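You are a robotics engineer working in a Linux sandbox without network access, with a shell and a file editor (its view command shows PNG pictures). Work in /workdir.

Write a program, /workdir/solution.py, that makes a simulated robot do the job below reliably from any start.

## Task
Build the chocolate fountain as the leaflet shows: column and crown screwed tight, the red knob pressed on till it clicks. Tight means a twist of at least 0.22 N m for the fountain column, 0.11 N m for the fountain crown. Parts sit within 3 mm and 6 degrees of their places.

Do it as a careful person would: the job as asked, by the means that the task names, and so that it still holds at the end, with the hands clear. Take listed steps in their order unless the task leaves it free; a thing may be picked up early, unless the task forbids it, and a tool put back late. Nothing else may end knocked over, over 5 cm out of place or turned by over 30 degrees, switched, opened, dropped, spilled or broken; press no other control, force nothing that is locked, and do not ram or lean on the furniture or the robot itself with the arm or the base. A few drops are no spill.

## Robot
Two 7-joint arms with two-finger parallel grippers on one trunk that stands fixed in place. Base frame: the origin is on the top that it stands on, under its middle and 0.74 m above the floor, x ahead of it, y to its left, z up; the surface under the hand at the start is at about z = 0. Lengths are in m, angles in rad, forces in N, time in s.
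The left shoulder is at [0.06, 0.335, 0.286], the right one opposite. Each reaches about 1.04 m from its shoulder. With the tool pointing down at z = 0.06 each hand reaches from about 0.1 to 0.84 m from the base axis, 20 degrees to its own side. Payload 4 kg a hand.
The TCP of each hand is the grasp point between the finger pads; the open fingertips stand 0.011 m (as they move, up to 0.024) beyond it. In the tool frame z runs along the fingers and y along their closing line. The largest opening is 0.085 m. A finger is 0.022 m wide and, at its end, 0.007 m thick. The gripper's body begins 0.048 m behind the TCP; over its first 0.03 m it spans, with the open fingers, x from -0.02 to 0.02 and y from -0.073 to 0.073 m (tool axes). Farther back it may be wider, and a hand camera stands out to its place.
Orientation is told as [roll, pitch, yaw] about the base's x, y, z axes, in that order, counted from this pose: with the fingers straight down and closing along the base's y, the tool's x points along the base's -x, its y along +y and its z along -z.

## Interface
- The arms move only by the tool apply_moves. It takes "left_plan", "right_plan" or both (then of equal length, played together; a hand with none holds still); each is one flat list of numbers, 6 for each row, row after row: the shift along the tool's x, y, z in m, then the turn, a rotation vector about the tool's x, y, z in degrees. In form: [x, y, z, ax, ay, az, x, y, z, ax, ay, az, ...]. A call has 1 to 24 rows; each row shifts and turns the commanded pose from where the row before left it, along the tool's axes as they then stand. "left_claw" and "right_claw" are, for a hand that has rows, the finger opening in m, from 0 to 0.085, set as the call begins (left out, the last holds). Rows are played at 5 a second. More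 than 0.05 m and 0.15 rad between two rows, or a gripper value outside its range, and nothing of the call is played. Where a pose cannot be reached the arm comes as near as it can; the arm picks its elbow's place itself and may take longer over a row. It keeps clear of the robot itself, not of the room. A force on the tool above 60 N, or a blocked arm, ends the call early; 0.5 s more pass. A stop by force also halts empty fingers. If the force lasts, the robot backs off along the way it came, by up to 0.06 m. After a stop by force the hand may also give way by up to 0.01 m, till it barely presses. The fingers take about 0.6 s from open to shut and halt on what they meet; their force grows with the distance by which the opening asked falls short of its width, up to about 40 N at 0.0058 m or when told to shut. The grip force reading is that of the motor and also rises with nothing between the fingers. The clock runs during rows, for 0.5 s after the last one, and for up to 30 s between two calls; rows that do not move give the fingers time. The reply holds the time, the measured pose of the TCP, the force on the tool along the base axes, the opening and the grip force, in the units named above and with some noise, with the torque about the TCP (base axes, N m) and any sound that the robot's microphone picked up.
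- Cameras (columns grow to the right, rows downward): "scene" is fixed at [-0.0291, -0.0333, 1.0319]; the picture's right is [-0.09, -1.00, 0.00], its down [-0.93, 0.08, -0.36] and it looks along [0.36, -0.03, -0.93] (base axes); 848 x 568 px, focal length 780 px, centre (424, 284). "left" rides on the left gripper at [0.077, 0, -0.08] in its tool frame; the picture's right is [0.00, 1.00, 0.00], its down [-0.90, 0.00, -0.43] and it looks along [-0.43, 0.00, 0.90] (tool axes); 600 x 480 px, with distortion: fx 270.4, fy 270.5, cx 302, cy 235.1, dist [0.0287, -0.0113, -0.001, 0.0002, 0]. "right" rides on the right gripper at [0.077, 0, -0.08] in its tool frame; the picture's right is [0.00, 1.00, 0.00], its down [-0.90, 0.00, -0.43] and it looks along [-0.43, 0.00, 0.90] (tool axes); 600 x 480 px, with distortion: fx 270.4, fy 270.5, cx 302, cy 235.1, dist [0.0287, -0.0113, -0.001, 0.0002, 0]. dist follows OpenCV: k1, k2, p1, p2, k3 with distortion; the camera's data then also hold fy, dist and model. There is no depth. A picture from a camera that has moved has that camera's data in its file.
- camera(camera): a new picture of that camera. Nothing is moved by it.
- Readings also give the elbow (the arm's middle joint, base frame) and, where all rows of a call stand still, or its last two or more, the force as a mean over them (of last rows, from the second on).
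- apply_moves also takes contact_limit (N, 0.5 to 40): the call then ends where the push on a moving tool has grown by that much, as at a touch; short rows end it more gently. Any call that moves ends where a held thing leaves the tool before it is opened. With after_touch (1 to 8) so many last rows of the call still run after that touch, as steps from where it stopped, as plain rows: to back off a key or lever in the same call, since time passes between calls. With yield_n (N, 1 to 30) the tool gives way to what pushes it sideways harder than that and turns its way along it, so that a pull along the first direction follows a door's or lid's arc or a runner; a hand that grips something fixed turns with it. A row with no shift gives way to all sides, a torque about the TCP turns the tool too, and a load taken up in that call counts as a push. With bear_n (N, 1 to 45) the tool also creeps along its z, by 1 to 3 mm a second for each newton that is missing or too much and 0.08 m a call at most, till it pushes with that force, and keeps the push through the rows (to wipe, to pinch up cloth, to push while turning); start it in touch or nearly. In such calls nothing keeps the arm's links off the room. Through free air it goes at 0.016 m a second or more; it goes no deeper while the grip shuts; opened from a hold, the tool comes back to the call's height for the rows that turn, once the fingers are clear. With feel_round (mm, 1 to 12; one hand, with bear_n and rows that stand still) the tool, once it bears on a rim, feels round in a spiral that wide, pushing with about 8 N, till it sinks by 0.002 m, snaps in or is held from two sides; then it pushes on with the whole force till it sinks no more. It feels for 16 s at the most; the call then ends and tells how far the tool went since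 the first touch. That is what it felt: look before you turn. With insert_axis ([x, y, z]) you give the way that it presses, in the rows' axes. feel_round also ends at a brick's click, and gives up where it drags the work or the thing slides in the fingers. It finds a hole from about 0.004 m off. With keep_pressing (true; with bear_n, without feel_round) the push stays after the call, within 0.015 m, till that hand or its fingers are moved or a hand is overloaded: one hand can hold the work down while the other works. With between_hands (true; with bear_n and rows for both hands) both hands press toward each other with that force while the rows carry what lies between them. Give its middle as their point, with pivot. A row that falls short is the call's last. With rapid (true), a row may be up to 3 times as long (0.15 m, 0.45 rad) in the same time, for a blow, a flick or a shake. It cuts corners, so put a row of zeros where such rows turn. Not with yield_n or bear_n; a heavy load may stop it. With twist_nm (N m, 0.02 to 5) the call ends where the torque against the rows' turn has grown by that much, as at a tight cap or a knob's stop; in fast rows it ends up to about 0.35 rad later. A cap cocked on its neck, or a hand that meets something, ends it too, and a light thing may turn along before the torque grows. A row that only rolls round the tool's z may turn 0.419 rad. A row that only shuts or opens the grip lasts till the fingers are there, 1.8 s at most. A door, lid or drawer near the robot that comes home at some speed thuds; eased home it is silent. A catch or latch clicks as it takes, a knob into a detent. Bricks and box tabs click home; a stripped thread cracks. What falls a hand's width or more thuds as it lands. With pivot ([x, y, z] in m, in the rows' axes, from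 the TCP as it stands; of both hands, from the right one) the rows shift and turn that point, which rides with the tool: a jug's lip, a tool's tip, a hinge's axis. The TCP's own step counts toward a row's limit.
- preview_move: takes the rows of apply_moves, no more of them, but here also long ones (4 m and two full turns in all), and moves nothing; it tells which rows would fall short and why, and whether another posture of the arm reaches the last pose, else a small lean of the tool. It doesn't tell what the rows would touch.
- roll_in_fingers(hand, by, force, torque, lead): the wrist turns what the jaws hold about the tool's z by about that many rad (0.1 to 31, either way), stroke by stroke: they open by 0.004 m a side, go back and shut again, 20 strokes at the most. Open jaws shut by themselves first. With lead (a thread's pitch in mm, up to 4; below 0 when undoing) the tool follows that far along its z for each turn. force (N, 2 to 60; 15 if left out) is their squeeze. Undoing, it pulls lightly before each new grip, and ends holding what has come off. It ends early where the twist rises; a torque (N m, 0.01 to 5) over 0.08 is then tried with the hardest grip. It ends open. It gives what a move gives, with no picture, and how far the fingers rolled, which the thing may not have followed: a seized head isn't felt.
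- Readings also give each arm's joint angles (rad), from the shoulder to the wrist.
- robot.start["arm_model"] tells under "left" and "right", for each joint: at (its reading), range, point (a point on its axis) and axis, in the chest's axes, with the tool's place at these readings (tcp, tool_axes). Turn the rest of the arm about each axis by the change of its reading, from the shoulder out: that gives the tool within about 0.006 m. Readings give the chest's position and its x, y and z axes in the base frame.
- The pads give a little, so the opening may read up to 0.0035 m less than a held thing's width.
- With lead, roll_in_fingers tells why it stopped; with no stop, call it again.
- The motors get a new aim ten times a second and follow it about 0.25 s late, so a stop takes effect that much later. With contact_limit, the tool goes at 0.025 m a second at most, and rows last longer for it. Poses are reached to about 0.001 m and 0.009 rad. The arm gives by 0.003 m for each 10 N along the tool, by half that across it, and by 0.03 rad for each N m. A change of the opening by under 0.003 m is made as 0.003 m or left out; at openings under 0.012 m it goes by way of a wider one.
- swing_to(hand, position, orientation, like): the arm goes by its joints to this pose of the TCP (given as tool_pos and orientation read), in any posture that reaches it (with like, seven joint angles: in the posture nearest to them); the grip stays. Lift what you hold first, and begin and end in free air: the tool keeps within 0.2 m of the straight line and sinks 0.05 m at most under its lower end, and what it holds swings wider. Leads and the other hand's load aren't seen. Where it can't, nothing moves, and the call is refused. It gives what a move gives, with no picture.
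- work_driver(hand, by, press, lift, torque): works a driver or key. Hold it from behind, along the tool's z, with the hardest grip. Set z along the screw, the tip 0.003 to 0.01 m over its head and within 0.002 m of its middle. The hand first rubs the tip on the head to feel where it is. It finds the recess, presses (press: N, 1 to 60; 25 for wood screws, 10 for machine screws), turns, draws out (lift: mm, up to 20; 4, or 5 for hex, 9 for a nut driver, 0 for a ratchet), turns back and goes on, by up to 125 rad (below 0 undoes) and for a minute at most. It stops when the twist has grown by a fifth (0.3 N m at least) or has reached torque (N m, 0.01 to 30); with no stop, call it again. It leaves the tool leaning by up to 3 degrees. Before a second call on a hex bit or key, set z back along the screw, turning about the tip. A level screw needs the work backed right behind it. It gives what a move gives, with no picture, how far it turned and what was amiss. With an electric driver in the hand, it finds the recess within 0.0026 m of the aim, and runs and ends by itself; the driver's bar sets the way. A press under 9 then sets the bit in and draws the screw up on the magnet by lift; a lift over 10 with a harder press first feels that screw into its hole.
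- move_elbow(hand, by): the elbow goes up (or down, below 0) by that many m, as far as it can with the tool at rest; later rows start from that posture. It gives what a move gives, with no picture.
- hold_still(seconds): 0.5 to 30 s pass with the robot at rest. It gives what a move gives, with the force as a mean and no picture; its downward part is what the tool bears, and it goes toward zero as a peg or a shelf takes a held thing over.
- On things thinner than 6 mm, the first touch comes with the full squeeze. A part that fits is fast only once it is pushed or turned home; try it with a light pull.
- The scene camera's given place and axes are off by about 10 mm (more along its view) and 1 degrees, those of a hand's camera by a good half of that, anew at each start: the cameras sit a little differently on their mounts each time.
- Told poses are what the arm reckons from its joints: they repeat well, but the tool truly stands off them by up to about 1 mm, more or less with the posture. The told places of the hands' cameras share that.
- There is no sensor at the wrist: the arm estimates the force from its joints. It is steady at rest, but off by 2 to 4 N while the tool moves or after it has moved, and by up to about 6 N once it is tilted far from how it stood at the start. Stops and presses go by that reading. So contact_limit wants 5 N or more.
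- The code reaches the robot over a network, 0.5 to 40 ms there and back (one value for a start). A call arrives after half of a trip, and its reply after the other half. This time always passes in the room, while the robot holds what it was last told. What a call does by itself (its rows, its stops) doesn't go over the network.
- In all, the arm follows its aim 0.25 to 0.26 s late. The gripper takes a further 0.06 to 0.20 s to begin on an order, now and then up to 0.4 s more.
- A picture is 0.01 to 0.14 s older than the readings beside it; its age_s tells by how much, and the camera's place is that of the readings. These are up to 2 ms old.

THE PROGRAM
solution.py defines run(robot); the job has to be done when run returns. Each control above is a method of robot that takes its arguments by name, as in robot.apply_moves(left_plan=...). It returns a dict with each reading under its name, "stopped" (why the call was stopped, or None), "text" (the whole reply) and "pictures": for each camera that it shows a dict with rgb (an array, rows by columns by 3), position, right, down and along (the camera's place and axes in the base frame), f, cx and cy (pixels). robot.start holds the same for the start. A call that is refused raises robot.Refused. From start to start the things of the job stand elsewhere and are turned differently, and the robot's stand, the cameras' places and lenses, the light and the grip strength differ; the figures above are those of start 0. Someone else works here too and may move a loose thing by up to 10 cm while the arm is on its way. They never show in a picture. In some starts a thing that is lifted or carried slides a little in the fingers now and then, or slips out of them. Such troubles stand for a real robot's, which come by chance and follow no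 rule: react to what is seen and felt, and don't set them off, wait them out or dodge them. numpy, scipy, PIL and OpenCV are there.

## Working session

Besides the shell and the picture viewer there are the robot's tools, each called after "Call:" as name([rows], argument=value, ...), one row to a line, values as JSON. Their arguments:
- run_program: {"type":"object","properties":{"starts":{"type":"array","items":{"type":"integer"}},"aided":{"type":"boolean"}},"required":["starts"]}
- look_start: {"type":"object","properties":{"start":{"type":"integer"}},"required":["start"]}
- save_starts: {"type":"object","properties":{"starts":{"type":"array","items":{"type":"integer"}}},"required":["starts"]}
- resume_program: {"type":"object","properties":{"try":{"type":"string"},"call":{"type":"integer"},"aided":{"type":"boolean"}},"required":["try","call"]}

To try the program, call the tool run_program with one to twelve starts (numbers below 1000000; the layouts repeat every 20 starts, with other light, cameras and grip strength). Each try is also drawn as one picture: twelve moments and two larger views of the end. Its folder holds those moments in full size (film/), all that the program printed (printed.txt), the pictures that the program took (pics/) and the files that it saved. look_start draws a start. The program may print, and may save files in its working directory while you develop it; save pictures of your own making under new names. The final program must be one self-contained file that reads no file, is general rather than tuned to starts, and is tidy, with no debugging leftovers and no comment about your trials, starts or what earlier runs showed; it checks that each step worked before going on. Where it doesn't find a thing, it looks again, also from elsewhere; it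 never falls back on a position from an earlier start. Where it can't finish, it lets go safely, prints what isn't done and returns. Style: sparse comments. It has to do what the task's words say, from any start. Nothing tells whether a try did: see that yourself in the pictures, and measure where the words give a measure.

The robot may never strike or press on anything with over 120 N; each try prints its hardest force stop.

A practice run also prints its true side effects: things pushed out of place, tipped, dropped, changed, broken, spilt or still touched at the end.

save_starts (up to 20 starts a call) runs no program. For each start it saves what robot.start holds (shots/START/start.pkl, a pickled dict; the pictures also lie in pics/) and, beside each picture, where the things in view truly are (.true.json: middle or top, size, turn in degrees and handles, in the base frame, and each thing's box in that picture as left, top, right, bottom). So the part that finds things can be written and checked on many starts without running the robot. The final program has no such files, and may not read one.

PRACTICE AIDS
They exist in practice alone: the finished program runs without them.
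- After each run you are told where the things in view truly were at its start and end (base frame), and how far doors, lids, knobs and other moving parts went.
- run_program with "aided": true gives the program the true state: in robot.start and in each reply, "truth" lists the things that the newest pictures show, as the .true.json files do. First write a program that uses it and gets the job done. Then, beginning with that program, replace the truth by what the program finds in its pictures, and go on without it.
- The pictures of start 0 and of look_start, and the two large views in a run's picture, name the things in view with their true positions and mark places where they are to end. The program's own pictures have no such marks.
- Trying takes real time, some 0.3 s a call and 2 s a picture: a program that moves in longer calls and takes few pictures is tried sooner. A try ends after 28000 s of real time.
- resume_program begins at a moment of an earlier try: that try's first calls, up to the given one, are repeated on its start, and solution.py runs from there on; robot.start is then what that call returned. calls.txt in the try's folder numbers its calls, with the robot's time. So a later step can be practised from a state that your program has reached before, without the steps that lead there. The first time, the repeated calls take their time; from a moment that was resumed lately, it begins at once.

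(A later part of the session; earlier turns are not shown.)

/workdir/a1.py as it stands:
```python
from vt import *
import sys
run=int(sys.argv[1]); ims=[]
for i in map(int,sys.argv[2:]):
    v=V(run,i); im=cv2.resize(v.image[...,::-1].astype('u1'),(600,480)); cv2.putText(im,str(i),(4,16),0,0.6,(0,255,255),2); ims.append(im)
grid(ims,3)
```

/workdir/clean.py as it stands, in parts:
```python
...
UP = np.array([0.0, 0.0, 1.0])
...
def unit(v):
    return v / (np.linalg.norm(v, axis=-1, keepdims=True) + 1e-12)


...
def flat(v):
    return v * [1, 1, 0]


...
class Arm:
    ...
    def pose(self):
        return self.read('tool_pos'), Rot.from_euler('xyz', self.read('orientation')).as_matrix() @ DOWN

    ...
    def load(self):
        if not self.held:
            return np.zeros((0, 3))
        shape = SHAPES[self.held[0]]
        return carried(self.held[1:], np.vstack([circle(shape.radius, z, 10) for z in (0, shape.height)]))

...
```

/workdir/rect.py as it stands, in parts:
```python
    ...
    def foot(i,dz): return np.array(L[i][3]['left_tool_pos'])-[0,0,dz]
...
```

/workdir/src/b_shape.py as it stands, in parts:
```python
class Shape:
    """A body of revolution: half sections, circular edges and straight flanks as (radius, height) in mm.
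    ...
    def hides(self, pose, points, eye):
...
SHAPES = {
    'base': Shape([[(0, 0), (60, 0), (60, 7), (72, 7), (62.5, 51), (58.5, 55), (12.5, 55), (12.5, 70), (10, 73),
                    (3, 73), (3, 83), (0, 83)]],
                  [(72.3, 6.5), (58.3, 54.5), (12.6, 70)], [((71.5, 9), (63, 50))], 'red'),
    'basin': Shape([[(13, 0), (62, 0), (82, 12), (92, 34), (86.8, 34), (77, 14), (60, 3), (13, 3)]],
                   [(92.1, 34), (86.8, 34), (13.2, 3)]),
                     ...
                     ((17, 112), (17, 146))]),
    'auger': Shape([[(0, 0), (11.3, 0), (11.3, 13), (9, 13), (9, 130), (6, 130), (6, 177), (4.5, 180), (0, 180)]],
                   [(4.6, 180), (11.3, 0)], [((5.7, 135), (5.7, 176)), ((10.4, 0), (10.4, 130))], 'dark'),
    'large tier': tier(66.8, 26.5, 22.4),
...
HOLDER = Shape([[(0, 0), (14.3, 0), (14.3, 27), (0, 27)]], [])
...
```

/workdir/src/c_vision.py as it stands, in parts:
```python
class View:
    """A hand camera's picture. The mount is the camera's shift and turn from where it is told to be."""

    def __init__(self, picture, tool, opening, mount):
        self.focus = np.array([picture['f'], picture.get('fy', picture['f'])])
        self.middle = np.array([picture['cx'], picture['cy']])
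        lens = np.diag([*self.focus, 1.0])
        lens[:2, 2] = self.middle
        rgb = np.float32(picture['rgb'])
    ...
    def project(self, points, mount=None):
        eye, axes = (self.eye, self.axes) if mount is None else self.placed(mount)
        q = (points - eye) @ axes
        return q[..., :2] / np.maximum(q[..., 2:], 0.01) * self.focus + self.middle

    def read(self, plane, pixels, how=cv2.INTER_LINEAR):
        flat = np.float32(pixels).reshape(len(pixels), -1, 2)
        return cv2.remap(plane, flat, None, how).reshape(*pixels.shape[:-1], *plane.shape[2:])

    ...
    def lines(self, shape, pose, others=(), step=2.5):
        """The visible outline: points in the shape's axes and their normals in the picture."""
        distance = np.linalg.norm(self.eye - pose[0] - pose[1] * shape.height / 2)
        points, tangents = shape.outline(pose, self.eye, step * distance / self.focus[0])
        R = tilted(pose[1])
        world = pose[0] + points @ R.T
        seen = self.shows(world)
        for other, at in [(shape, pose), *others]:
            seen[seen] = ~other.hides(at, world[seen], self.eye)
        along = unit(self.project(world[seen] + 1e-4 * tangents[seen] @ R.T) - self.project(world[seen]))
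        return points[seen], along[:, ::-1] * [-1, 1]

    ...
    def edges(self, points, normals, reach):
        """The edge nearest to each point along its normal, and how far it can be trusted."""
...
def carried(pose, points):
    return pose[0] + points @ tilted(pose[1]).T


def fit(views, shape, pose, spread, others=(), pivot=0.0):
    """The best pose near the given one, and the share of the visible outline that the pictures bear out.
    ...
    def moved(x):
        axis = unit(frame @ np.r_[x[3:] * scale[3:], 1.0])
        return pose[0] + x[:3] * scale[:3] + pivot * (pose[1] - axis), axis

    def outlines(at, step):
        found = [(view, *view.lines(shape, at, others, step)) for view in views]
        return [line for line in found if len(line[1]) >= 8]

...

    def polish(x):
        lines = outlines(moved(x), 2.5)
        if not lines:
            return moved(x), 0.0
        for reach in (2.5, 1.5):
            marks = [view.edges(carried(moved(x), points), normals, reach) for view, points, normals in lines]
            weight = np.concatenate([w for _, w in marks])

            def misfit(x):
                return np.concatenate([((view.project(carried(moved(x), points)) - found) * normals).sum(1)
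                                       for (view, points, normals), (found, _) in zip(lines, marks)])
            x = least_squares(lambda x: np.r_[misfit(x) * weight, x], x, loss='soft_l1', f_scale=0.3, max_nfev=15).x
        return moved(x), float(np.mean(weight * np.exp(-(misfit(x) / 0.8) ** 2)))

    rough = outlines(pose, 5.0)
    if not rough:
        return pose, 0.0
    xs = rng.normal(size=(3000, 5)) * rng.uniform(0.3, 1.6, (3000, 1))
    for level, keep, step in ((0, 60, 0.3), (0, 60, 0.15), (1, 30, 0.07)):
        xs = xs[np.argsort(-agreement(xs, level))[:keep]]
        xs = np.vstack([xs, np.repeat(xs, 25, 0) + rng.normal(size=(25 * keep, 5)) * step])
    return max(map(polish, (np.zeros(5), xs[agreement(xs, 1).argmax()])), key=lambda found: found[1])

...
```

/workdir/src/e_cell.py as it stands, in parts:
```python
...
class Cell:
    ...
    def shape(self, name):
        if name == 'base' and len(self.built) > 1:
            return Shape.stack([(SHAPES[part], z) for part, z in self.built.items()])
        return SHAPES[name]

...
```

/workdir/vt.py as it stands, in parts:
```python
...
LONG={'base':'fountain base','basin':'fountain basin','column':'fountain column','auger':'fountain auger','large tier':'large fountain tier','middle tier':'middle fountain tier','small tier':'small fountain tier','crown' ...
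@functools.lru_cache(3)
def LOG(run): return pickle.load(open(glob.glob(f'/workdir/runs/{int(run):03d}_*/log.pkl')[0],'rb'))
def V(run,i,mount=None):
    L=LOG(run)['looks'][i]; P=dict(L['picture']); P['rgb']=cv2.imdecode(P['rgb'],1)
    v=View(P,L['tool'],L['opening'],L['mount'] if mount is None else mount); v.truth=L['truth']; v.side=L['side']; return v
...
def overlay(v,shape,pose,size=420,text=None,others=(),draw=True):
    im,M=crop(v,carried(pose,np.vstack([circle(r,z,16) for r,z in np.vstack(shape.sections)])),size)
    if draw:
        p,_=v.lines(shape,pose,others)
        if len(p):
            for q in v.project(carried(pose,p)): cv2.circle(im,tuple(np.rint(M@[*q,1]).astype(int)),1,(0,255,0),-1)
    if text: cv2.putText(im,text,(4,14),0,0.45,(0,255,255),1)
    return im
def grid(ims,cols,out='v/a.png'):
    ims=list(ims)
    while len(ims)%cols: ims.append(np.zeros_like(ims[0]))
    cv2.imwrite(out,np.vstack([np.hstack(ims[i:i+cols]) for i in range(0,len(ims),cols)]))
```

```bash
cd /workdir; python3 - <<'P'
import re
t=open('vt.py').read()
t=t.replace("""def LOG(run): return pickle.load(open(glob.glob(f'/workdir/runs/{int(run):03d}_*/log.pkl')[0],'rb'))""",
"""def LOG(run):
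    r,_,s=str(run).partition('_')
    return pickle.load(open(glob.glob(f'/workdir/runs/{int(r):03d}_'+(f'start{s}' if s else '*')+'/log.pkl')[0],'rb'))""")
open('vt.py','w').write(t)
t=open('a1.py').read().replace("run=int(sys.argv[1])","run=sys.argv[1]")
open('a1.py','w').write(t)
P
cut -c1-190 runs/018_start11/printed.txt | sed -n 150,184p; cut -c1-190 runs/018_start5/printed.txt | sed -n 138,168p; python3 a1.py 18_1 29 31 32 33 34 12
```

```text
== put_on auger cpu 42
  #143 292s l swing<swing<travel p[0.2937 0.1594 0.2521] o[ -0.2  -0.3 -75.2] F[0.3, 0.0, 2.4] w0.0601 q[ 0.7  0.   0.1  2.  -0.   1.1 -2.4] dq 0.06 
     fit v[29] locate<check_on stack3: 0.66 [ 0.3645 -0.0084 -0.0009] ax[-0.005  0.   ] err [ 0.3 -1.4 -1.4] tilt 0
     fit v[29] locate<check_on auger: 0.49 [0.294  0.1608 0.0085] ax[0.002 0.002] err [-0.8  1.   1.5] tilt 0
     det v[29] locate<check_on auger: 0.34 [0.3    0.1365 0.0154] ax[0.001 0.   ] err [  5.1 -23.5   8.4] tilt 0
     fit v[29] locate<check_on knob: 0.87 [0.2215 0.2496 0.0021] ax[-0. -0.] err [-0.5 -0.4 -2.4] tilt 0
  #146 295s l go<pick<put_on p[0.2956 0.1601 0.2281] o[ -0.3  -0.2 -74.8] F[-0.4, 0.7, 2.5] w0.0399 q[ 0.7  0.1  0.1  2.1 -0.   1.  -2.4] 
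     fit v[30] locate<pick auger: 0.58 [0.2939 0.1621 0.0099] ax[0.002 0.002] err [-1.   2.2  2.9] tilt 0
  #149 297s l go<settle<pick p[0.2936 0.1624 0.2301] o[ -0.2  -0.3 -74.8] F[0.5, 0.5, 1.1] w0.0399 q[ 0.7  0.   0.1  2.1 -0.   1.  -2.4] 
  #150 299s l go<pick<put_on p[0.294  0.1621 0.1818] o[ -0.3  -0.2 -74.7] F[-0.4, -1.4, 3.4] w0.0399 q[ 0.7  0.1  0.1  2.2 -0.   0.8 -2.4] 
     fit v[31] locate<pick auger: 0.61 [0.2934 0.1632 0.01  ] ax[0.002 0.002] err [-1.4  3.3  3. ] tilt 0
  #153 301s l go<settle<pick p[0.2939 0.1636 0.181 ] o[ -0.3  -0.2 -74.7] F[1.1, -0.6, 1.8] w0.0399 q[ 0.7  0.1  0.1  2.2 -0.   0.8 -2.4] 
  #154 303s l grip<pick<put_on p[0.2939 0.1636 0.181 ] o[ -0.3  -0.2 -74.7] F[1.1, -0.6, 1.8] w0.0119 q[ 0.7  0.1  0.1  2.2 -0.   0.8 -2.4] 
  #155 304s l go<pick<put_on p[0.2938 0.164  0.2165] o[ -0.3  -0.3 -74.8] F[-0.9, 1.4, -0.7] w0.0119 q[ 0.7  0.1  0.1  2.1 -0.   1.  -2.4] 
  #156 306s l go<rise<pick p[0.2935 0.163  0.3975] o[ -0.3  -0.2 -74.7] F[-1.8, 1.1, 1.9] w0.0119 q[ 0.6 -0.1  0.   1.6 -0.   1.6 -2.4] 
  #157 309s l swing<swing<travel p[ 0.2966 -0.0469  0.3985] o[  -0.1   -0.4 -149.6] F[-2.6, 0.7, 0.9] w0.0119 q[ 1.   0.3 -0.   1.2  0.   1.6 -1.5] dq 0.05 
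     fit v[32] in_hand<put_on auger: 0.79 [ 0.2941 -0.048   0.2285] ax[0.022 0.012] err [2.1 1.1 4.5] tilt 0
     fit v[32] locate<put_on stack3: 0.72 [ 0.3642 -0.0069 -0.0003] ax[-0.003 -0.004] err [ 0.1 -0.1 -0.8] tilt 0
     fit v[32] seat<put_on column: 0.66 [ 0.3637 -0.0079  0.0578] ax[-0.001  0.001] err [-0.3 -0.8 -0.7] tilt 0
  #160 312s l go<settle<line_up p[ 0.3628 -0.0086  0.3962] o[   0.1    1.2 -149.6] F[-1.9, -1.7, -0.5] w0.0119 q[ 0.8  0.3 -0.   1.2  0.   1.6 -1.4] 
  #161 312s l go<settle<line_up p[ 0.3621 -0.0078  0.3971] o[   0.1    1.3 -149.7] F[-0.1, 0.1, 0.3] w0.0119 q[ 0.8  0.3 -0.   1.2  0.   1.6 -1.4] 
  #162 313s l go<settle<line_up p[ 0.3612 -0.0086  0.3966] o[   0.1    1.3 -149.7] F[1.1, 0.4, 0.5] w0.0119 q[ 0.8  0.3 -0.   1.2  0.   1.6 -1.4] 
  #163 318s l lower<insert<put_on p[ 0.3609 -0.0078  0.3086] o[  -0.1    1.3 -149.6] F[2.6, -1.9, 1.5] w0.0119 q[ 0.9  0.3  0.   1.4  0.   1.4 -1.4] 
  #164 320s l lower<insert<put_on p[ 0.362  -0.0084  0.2844] o[  -0.1    1.  -149.6] F[3.6, 0.6, 0.2] w0.0119 q[ 0.9  0.4  0.   1.5  0.   1.3 -1.4] >> ['stopped in row 8 (left hand): the for
  #165 322s l lower<insert<put_on p[ 0.3625 -0.0085  0.2812] o[  -0.2    1.1 -149.6] F[4.1, 0.9, 1.2] w0.0119 q[ 0.9  0.4  0.   1.5  0.   1.3 -1.4] >> ['stopped in row 3 (left hand): the for
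  #166 324s l lower<insert<put_on p[ 0.3632 -0.0075  0.2542] o[  -0.1    1.1 -149.6] F[4.7, 4.4, 1.2] w0.0119 q[ 0.9  0.4  0.   1.5  0.   1.2 -1.4] >> ['stopped in row 8 (left hand): the for
  #167 325s l lower<insert<put_on p[ 0.3624 -0.0084  0.2518] o[  -0.2    1.2 -149.4] F[4.5, 4.2, 3.0] w0.0119 q[ 0.9  0.4  0.   1.6  0.   1.2 -1.4] 
  #168 326s l lower<insert<put_on p[ 0.3625 -0.0084  0.2494] o[  -0.2    1.3 -149.5] F[4.2, 4.8, 1.1] w0.0119 q[ 0.9  0.4  0.   1.6  0.   1.2 -1.4] 
  #169 327s l lower<insert<put_on p[ 0.3635 -0.0072  0.2473] o[   0.     1.3 -149.4] F[3.4, 1.2, 0.0] w0.0119 q[ 0.9  0.4  0.   1.6  0.   1.2 -1.4] >> ['stopped in row 4 (left hand): the for
  #170 328s l lower<insert<put_on p[ 0.3637 -0.0073  0.2472] o[  -0.1    1.3 -149.4] F[2.2, 1.5, 0.4] w0.0119 q[ 0.9  0.4  0.   1.6  0.   1.2 -1.4] >> ['stopped in row 4 (left hand): the for
  #171 330s l grip<let_go<put_on p[ 0.3623 -0.0086  0.2472] o[  -0.1    1.3 -149.4] F[-1.0, -1.0, 2.2] w0.0403 q[ 0.9  0.4  0.   1.6  0.   1.2 -1.4] 
  #172 331s l go<let_go<put_on p[ 0.3629 -0.0073  0.2972] o[   0.     1.3 -149.4] F[0.0, 2.2, -0.1] w0.0403 q[ 0.9  0.4  0.   1.5  0.   1.3 -1.4] 
     fit v[33] on_fountain<put_on auger: 0.31 [ 0.364  -0.0067  0.0734] ax[-0. -0.] err [-0.   0.3  0.4] tilt 0
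While trying to put on the auger: the auger does not sit right.
== put_on auger cpu 45
== put_on auger cpu 40
  #130 290s r swing<swing<travel p[ 0.389  -0.027   0.2845] o[ -2.2 -14.5 -16.5] F[0.4, 0.9, 0.9] w0.0599 q[ 0.4  0.4 -0.7  1.6  0.5  1.3  1.6] dq 0.00 
  #131 293s r swing<swing<travel p[0.3211 0.0613 0.2506] o[ -0.3 -19.8   0.1] F[0.3, 1.4, 2.3] w0.0599 q[ 1.2  0.3 -0.   1.7  0.4  1.   1.8] dq 0.03 
     fit v[26] locate<check_on stack3: 0.60 [ 0.3957 -0.1158 -0.0009] ax[-0.003 -0.004] err [ 0.6  1.  -1.4] tilt 0
     fit v[26] locate<check_on auger: 0.59 [0.3404 0.0609 0.01  ] ax[-0.     0.001] err [-4.6  1.   3. ] tilt 0
     fit v[26] locate<check_on crown: 0.69 [0.2714 0.2492 0.0053] ax[ 0.    -0.001] err [-0.6 -0.8  0.8] tilt 0
     fit v[26] locate<check_on knob: 0.76 [0.2718 0.1504 0.0039] ax[-0. -0.] err [-0.2  0.4 -0.6] tilt 0
  #134 295s r go<pick<put_on p[0.322  0.06   0.2299] o[  0.2 -20.1  -0.1] F[-1.0, 0.0, 2.9] w0.0400 q[ 1.2  0.4 -0.   1.7  0.4  0.9  1.7] 
     fit v[27] locate<pick auger: 0.60 [0.3408 0.0607 0.009 ] ax[-0.     0.002] err [-4.2  0.9  2. ] tilt 0
  #137 297s r go<settle<pick p[0.3184 0.0618 0.2316] o[  0.2 -20.1  -0.1] F[0.3, 2.2, 2.2] w0.0400 q[ 1.2  0.4 -0.   1.7  0.4  1.   1.7] 
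  #138 300s r go<pick<put_on p[0.3366 0.0607 0.1828] o[  0.1 -20.1  -0.1] F[-1.0, 2.4, 2.0] w0.0400 q[ 1.1  0.4 -0.   1.8  0.5  0.8  1.7] 
     fit v[28] locate<pick auger: 0.68 [0.3404 0.0608 0.0079] ax[0.    0.002] err [-4.6  0.9  0.9] tilt 0
  #141 302s r go<settle<pick p[0.3358 0.0612 0.1808] o[  0.1 -20.1  -0.1] F[-0.6, 2.3, 2.6] w0.0400 q[ 1.2  0.4 -0.   1.8  0.5  0.8  1.7] 
  #142 304s r grip<pick<put_on p[0.3358 0.0612 0.181 ] o[  0.1 -20.1  -0.1] F[-0.6, 2.2, 2.9] w0.0118 q[ 1.2  0.4 -0.   1.8  0.5  0.8  1.7] 
  #143 305s r go<pick<put_on p[0.3359 0.0616 0.216 ] o[  0.2 -20.1  -0.1] F[-0.1, 1.5, 1.2] w0.0118 q[ 1.1  0.4 -0.   1.7  0.4  0.9  1.7] 
  #144 307s r go<rise<pick p[0.3364 0.0616 0.3995] o[  0.  -19.9   0.1] F[-0.2, 3.2, 0.9] w0.0118 q[ 1.1  0.3 -0.1  1.3  0.3  1.4  2. ] 
  #145 309s r swing<swing<travel p[ 0.4062 -0.1186  0.3991] o[  0.3 -20.2 -14.9] F[0.6, 3.5, 0.6] w0.0118 q[0.8 0.1 0.1 1.6 0.3 1.3 2.1] dq 0.06 
     fit v[29] in_hand<put_on auger: 0.64 [ 0.4146 -0.12    0.2267] ax[-0.025  0.01 ] err [-3.7  1.9  0.7] tilt 0
     fit v[29] locate<put_on stack3: 0.73 [ 0.3955 -0.1156 -0.001 ] ax[-0.004 -0.003] err [ 0.3  1.2 -1.5] tilt 0
     fit v[29] seat<put_on column: 0.67 [ 0.3948 -0.1163  0.0571] ax[-0.001 -0.   ] err [-0.3  0.7 -1.4] tilt 0
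  #148 311s r go<settle<line_up p[ 0.3904 -0.1164  0.3991] o[  0.3 -18.6 -14.9] F[-0.6, 1.6, 1.7] w0.0118 q[0.8 0.  0.  1.6 0.3 1.4 2.1] 
  #149 316s r lower<insert<put_on p[ 0.391  -0.1157  0.3108] o[  0.3 -18.5 -15. ] F[-1.3, 2.2, 2.1] w0.0118 q[0.8 0.1 0.  1.8 0.3 1.1 2. ] 
  #150 319s r lower<insert<put_on p[ 0.3898 -0.1153  0.2542] o[  0.1 -18.5 -15. ] F[-5.3, 3.4, 5.1] w0.0118 q[0.8 0.1 0.  1.9 0.3 0.9 1.9] 
  #151 320s r lower<insert<put_on p[ 0.3917 -0.1155  0.252 ] o[  0.1 -18.3 -14.9] F[-3.9, 3.4, 3.9] w0.0118 q[0.8 0.2 0.  1.9 0.3 0.9 1.9] 
  #152 321s r lower<insert<put_on p[ 0.3912 -0.1156  0.2478] o[  0.1 -18.3 -15. ] F[-3.8, 1.4, 3.7] w0.0118 q[0.8 0.2 0.  1.9 0.3 0.9 1.9] >> ['stopped in row 4 (right hand): the force on th
  #153 323s r lower<insert<put_on p[ 0.3913 -0.1156  0.2478] o[  0.1 -18.1 -15. ] F[-4.6, 1.8, 3.3] w0.0118 q[0.8 0.2 0.  1.9 0.3 0.9 1.9] >> ['stopped in row 3 (right hand): the force on th
  #154 325s r grip<let_go<put_on p[ 0.391  -0.116   0.2476] o[  0.1 -18.3 -15. ] F[1.2, 1.0, 2.4] w0.0403 q[0.8 0.2 0.  1.9 0.3 0.9 1.9] 
  #155 326s r go<let_go<put_on p[ 0.3779 -0.1117  0.2945] o[  0.5 -18.5 -15.1] F[0.2, 1.8, 2.0] w0.0403 q[0.8 0.1 0.  1.9 0.3 1.1 1.9] 
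     fit v[30] on_fountain<put_on auger: 0.37 [ 0.3954 -0.116   0.0719] ax[-0.    -0.001] err [ 1.3  0.9 -1.1] tilt 0
While trying to put on the auger: the auger does not sit right.
== put_on auger cpu 43
```

View /workdir/v/a.png

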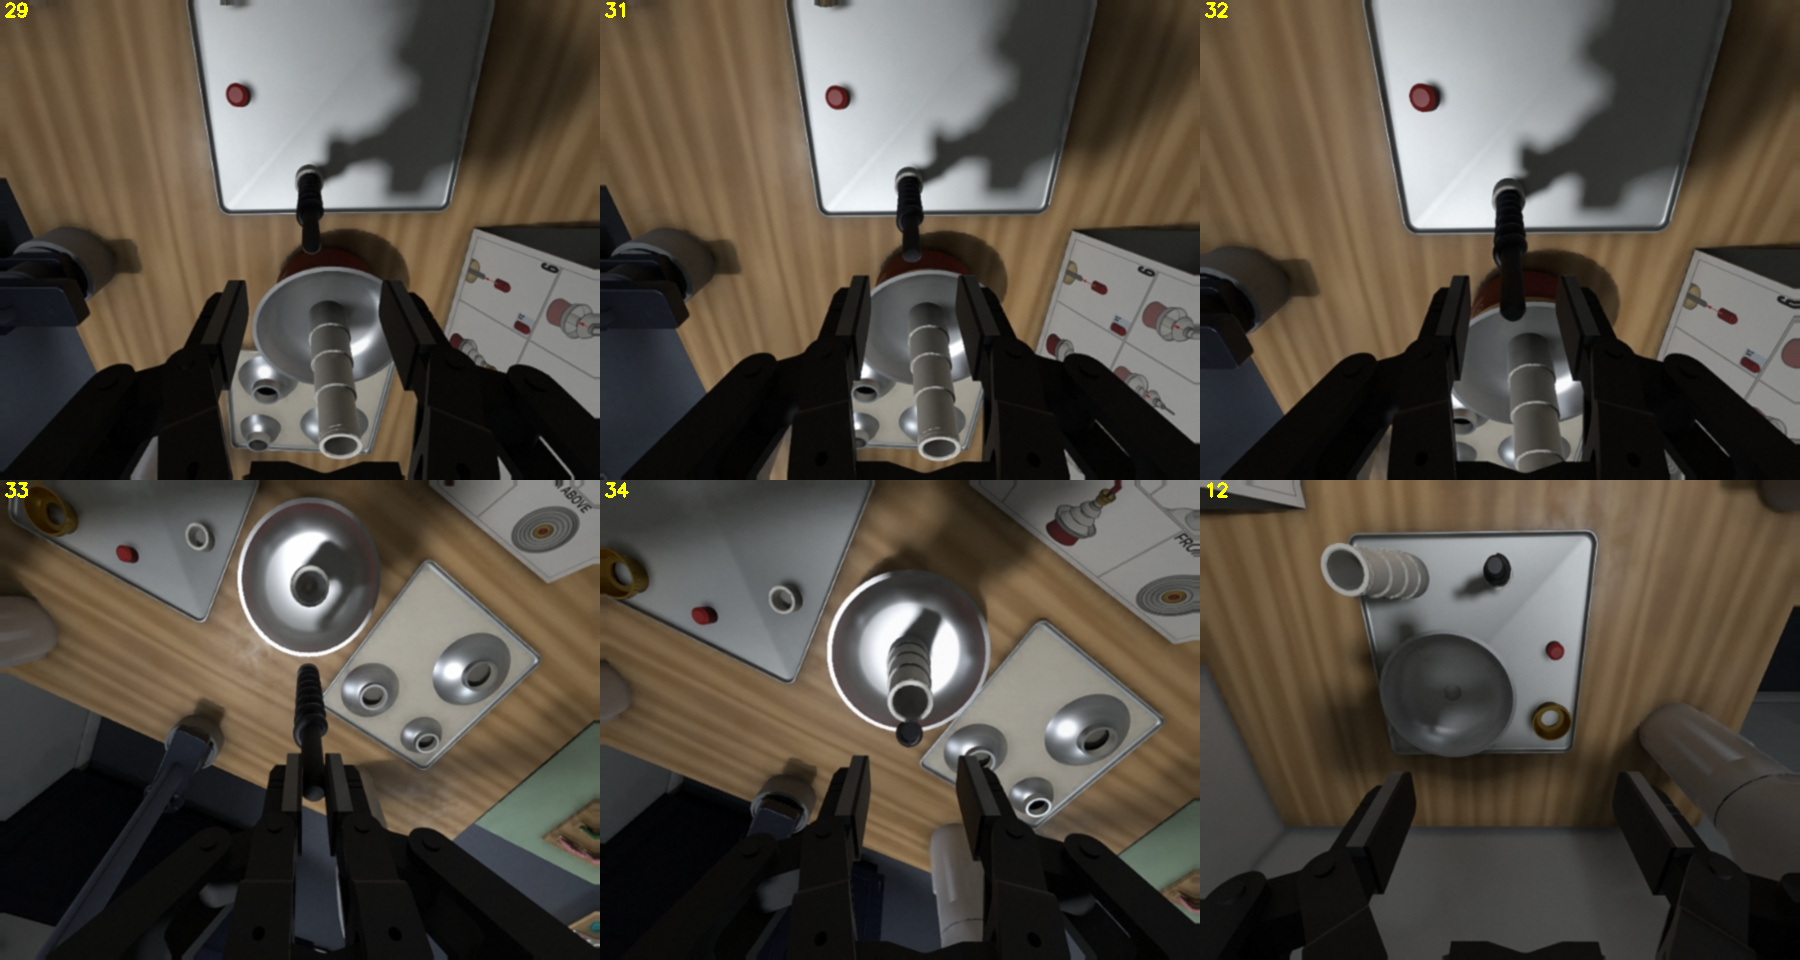

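```bash
cd /workdir; cat > a5.py <<'P'
from vt import *
def truepose(v,n):
    t=v.truth[LONG[n]]; return np.array(t['centre'])-UP*SHAPES[n].height/2, UP
ims=[]
for run,i in (('18_11',29),('18_11',31),('18_11',32),('18_11',33),('18_5',26),('18_5',28),('18_5',29),('18_5',30)):
    v=V(run,i); p=truepose(v,'auger')
    v.image=255*(v.image/255)**0.7
    ims.append(overlay(v,SHAPES['auger'],p,480,f'{run} {i}',draw=False))
print(v.truth[LONG['auger']])
grid(ims,4)
P
python3 a5.py
```

```text
{'name': 'fountain auger', 'centre': [0.394, -0.117, 0.163], 'size': [0.023, 0.023, 0.18], 'yaw': -105.0, 'tilt': 0, 'foot_top_z': [0.073, 0.253]}
```

View /workdir/v/a.png

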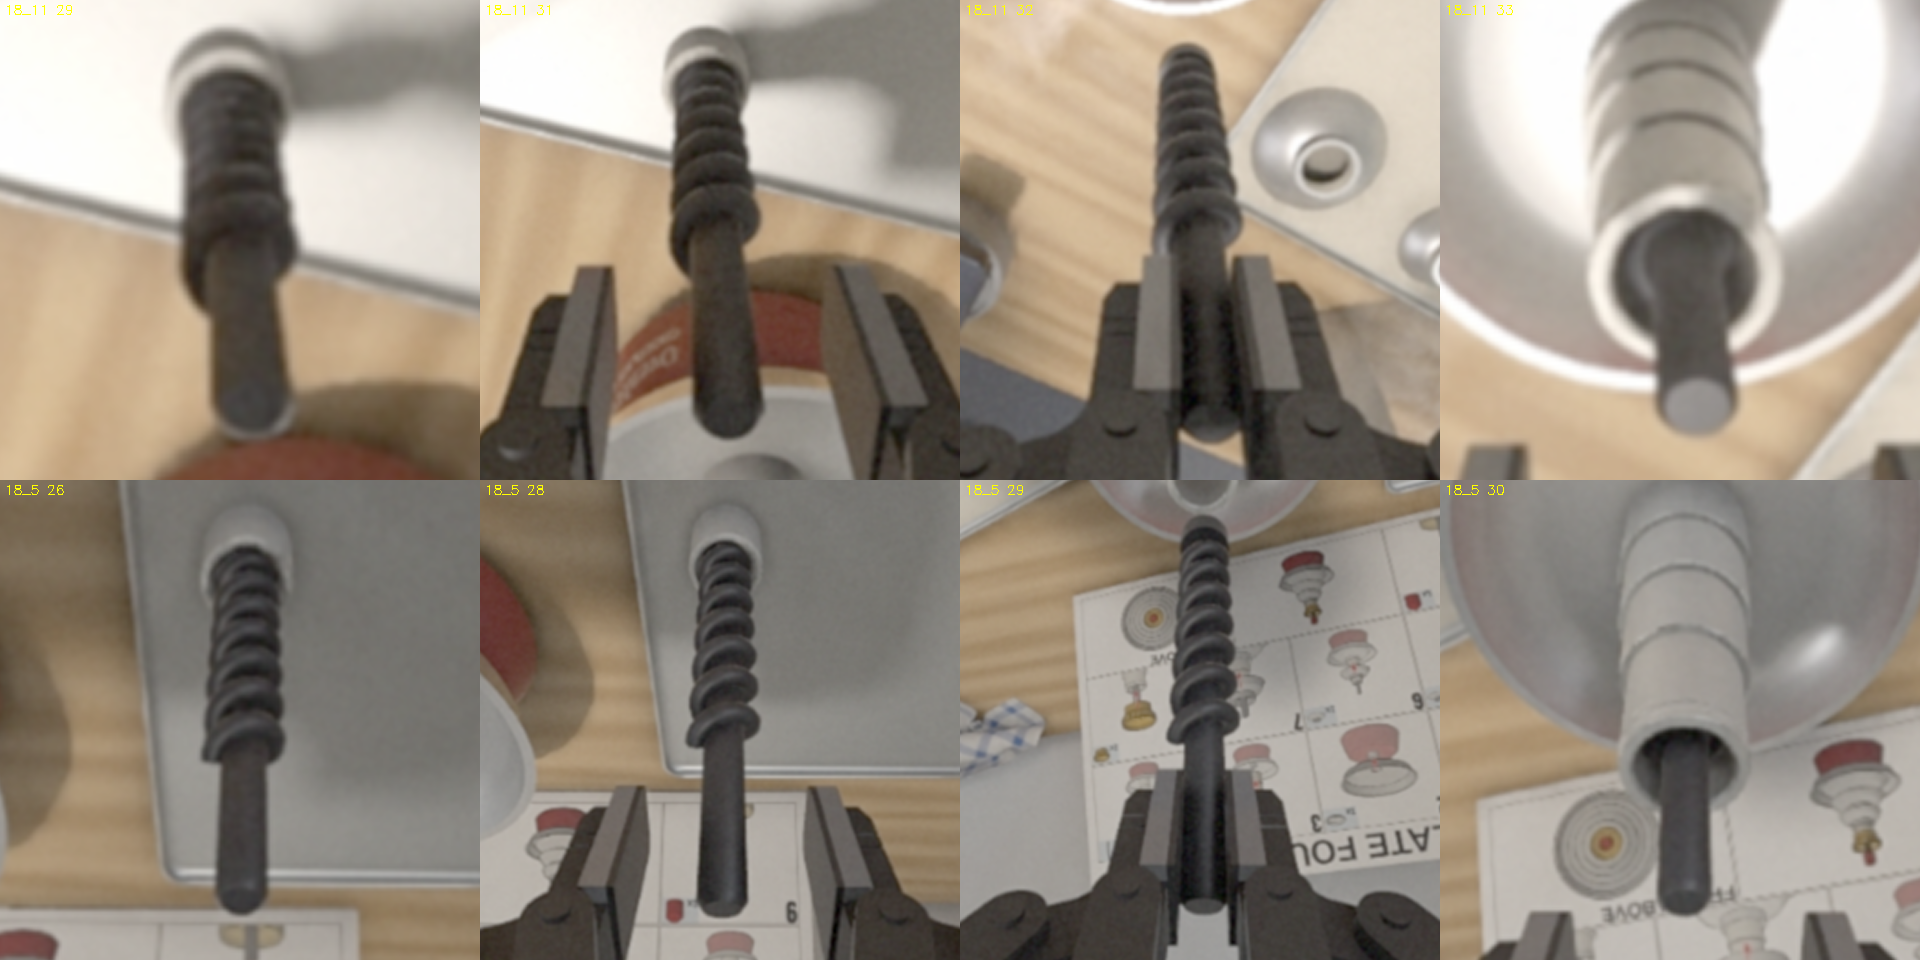

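```bash
cd /workdir; cp -r src src_018; python3 - <<'P'
t=open('src/c_vision.py').read()
old=t[t.index("    def polish(x):"):t.index("    rough = outlines(pose, 5.0)")]
new='''    def polish(x):
        lines = outlines(moved(x), 2.5)
        if not lines:
            return moved(x), 0.0
        x = np.r_[x, 0.0]
        for reach in (2.5, 1.5):
            marks = [view.edges(placed(x, points), normals, reach) for view, points, normals in lines]
            trust = np.concatenate([w for _, w in marks])
            gap, *beside = (np.concatenate([((view.project(placed(at, points)) - found) * normals).sum(1)
                                            for (view, points, normals), (found, _) in zip(lines, marks)])
                            for at in (x, *(x + 0.1 * np.eye(6))))
            slopes = (np.array(beside) - gap) / 0.1
            gap -= x @ slopes
            for _ in range(8):
                weight = EVIDENCE / len(gap) * trust ** 2 / np.hypot(1, (gap + x @ slopes) * trust / 0.3)
                x = np.linalg.solve(slopes * weight @ slopes.T + np.eye(6), -slopes * weight @ gap)
        return moved(x), float(np.mean(trust * np.exp(-((gap + x @ slopes) / 0.8) ** 2)) - 0.003 * x[:5] @ x[:5])

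'''
t=t.replace(old,new)
t=t.replace('''        axis = unit(frame @ np.r_[x[3:] * scale[3:], 1.0])
        return pose[0] + x[:3] * scale[:3] + pivot * (pose[1] - axis), axis
''','''        axis = unit(frame @ np.r_[x[3:5] * scale[3:], 1.0])
        return pose[0] + x[:3] * scale[:3] + pivot * (pose[1] - axis), axis

    def placed(x, points):
        return carried(moved(x), points + x[5] * SWELLING * unit(flat(points)))
''')
t=t.replace('''        for other, at in [(shape, pose), *others]:
            seen[seen] = ~other.hides(at, world[seen], self.eye)
''','''        behind = world + unit(world - self.eye) * (0.3 if shape.colour == 'dark' else 0)
        seen[seen] = ~shape.hides(pose, behind[seen], self.eye)
        for other, at in others:
            seen[seen] = ~other.hides(at, world[seen], self.eye)
''')
t=t.replace("class View:",'''# What an outline weighs against a guess (per square pixel), and by how much blur may make a thing seem wider.
EVIDENCE, SWELLING = 200, 0.0003


class View:''')
open('src/c_vision.py','w').write(t)
t=open('src/b_shape.py').read()
t=t.replace("""    'auger': Shape([[(0, 0), (11.3, 0), (11.3, 13), (9, 13), (9, 130), (6, 130), (6, 177), (4.5, 180), (0, 180)]],
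                   [(4.6, 180), (11.3, 0)], [((5.7, 135), (5.7, 176)), ((10.4, 0), (10.4, 130))], 'dark'),""",
"""    'auger': Shape([[(0, 0), (11.3, 0), (11.3, 10), (10, 10), (10, 130), (5.9, 130), (5.9, 179), (0, 180)]],
                   [(5.7, 179), (11.3, 0)], [((5.9, 135), (5.9, 179)), ((10.6, 0), (10.6, 130))], 'dark'),""")
open('src/b_shape.py','w').write(t)
P
cat > a6.py <<'P'
from vt import *
import sys
def truepose(v,n):
    t=v.truth[LONG[n]]; return np.array(t['centre'])-UP*SHAPES[n].height/2, UP
ims=[]
A=SHAPES['auger']
for run,i,k in (('18_1',29,0),('18_1',31,0),('18_1',32,0),('18_1',13,0),('18_11',29,0),('18_11',30,0),('18_11',31,0),('18_11',32,1),('18_11',33,2),('18_5',26,0),('18_5',27,0),('18_5',28,0),('18_5',29,1),('18_5',30,2),('18_1',12,0)):
    v=V(run,i); p=truepose(v,'auger')
    oth=[(HOLDER,p)] if k==0 else [] if k==1 else [(SHAPES['column'],(flat(p[0])+UP*.058,UP))]
    for sp in ([(0.003,0.0003,0.002)],[(0.001,0.002,0.02)],[(0.0012,0.003,0.005)])[k]:
        q,s=fit([v],A,(p[0]+[.001,-.001,0],UP),sp,oth,(0,.17,.09)[k])
    e=(q[0]-p[0])*1000; top=(carried(q,UP*.18)-carried(p,UP*.18))*1000
    print(run,i,k,'%.2f'%s,'foot(tool)',(e@v.tool[1]).round(1),'top',(top@v.tool[1]).round(1),'z',e[2].round(1))
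    ims.append(overlay(v,A,q,380,f'{run} {i} {s:.2f}',oth))
grid(ims,5)
P
python3 a6.py
```

```text
18_1 29 0 0.70 foot(tool) [-0.1  0.7 -0.1] top [-0.3  0.9 -0.1] z 0.1
18_1 31 0 0.73 foot(tool) [ 0.6  0.7 -0. ] top [ 0.5  0.9 -0. ] z 0.0
18_1 32 0 0.56 foot(tool) [ 0.6  1.1 -0.1] top [ 0.5  1.1 -0.1] z 0.1
18_1 13 0 0.71 foot(tool) [-0.5  0.3 -0.1] top [-0.4  0.3 -0.1] z -0.0
18_11 29 0 0.71 foot(tool) [-0.2 -0.4 -0. ] top [-0.3 -0.1 -0. ] z 0.0
18_11 30 0 0.66 foot(tool) [ 1.3 -0.4 -0. ] top [ 1.2 -0.1 -0. ] z 0.0
18_11 31 0 0.63 foot(tool) [ 0.8 -0.4 -0.1] top [ 0.7  0.  -0.1] z 0.1
18_11 32 1 0.87 foot(tool) [-0.9  0.1 -1.8] top [ 0.1  0.6 -1.8] z 1.8
18_11 33 2 0.61 foot(tool) [ 0.7  0.3 -0.4] top [ 0.7  0.7 -0.4] z 0.4
18_5 26 0 0.74 foot(tool) [ 1.7  0.9 -0.6] top [ 1.6  1.1 -0.6] z 0.0
18_5 27 0 0.74 foot(tool) [ 1.7  0.8 -0.6] top [ 1.6  1.1 -0.6] z 0.0
18_5 28 0 0.66 foot(tool) [-0.7  0.8  0.1] top [-0.8  1.   0.1] z 0.2
18_5 29 1 0.67 foot(tool) [1.  0.7 1.5] top [-0.2  0.8  1.9] z -1.7
18_5 30 2 0.52 foot(tool) [-0.3  1.1  1.4] top [-0.2  1.3  1.4] z -1.2
18_1 12 0 0.00 foot(tool) [ 1. -1. -0.] top [ 1. -1. -0.] z 0.0
```

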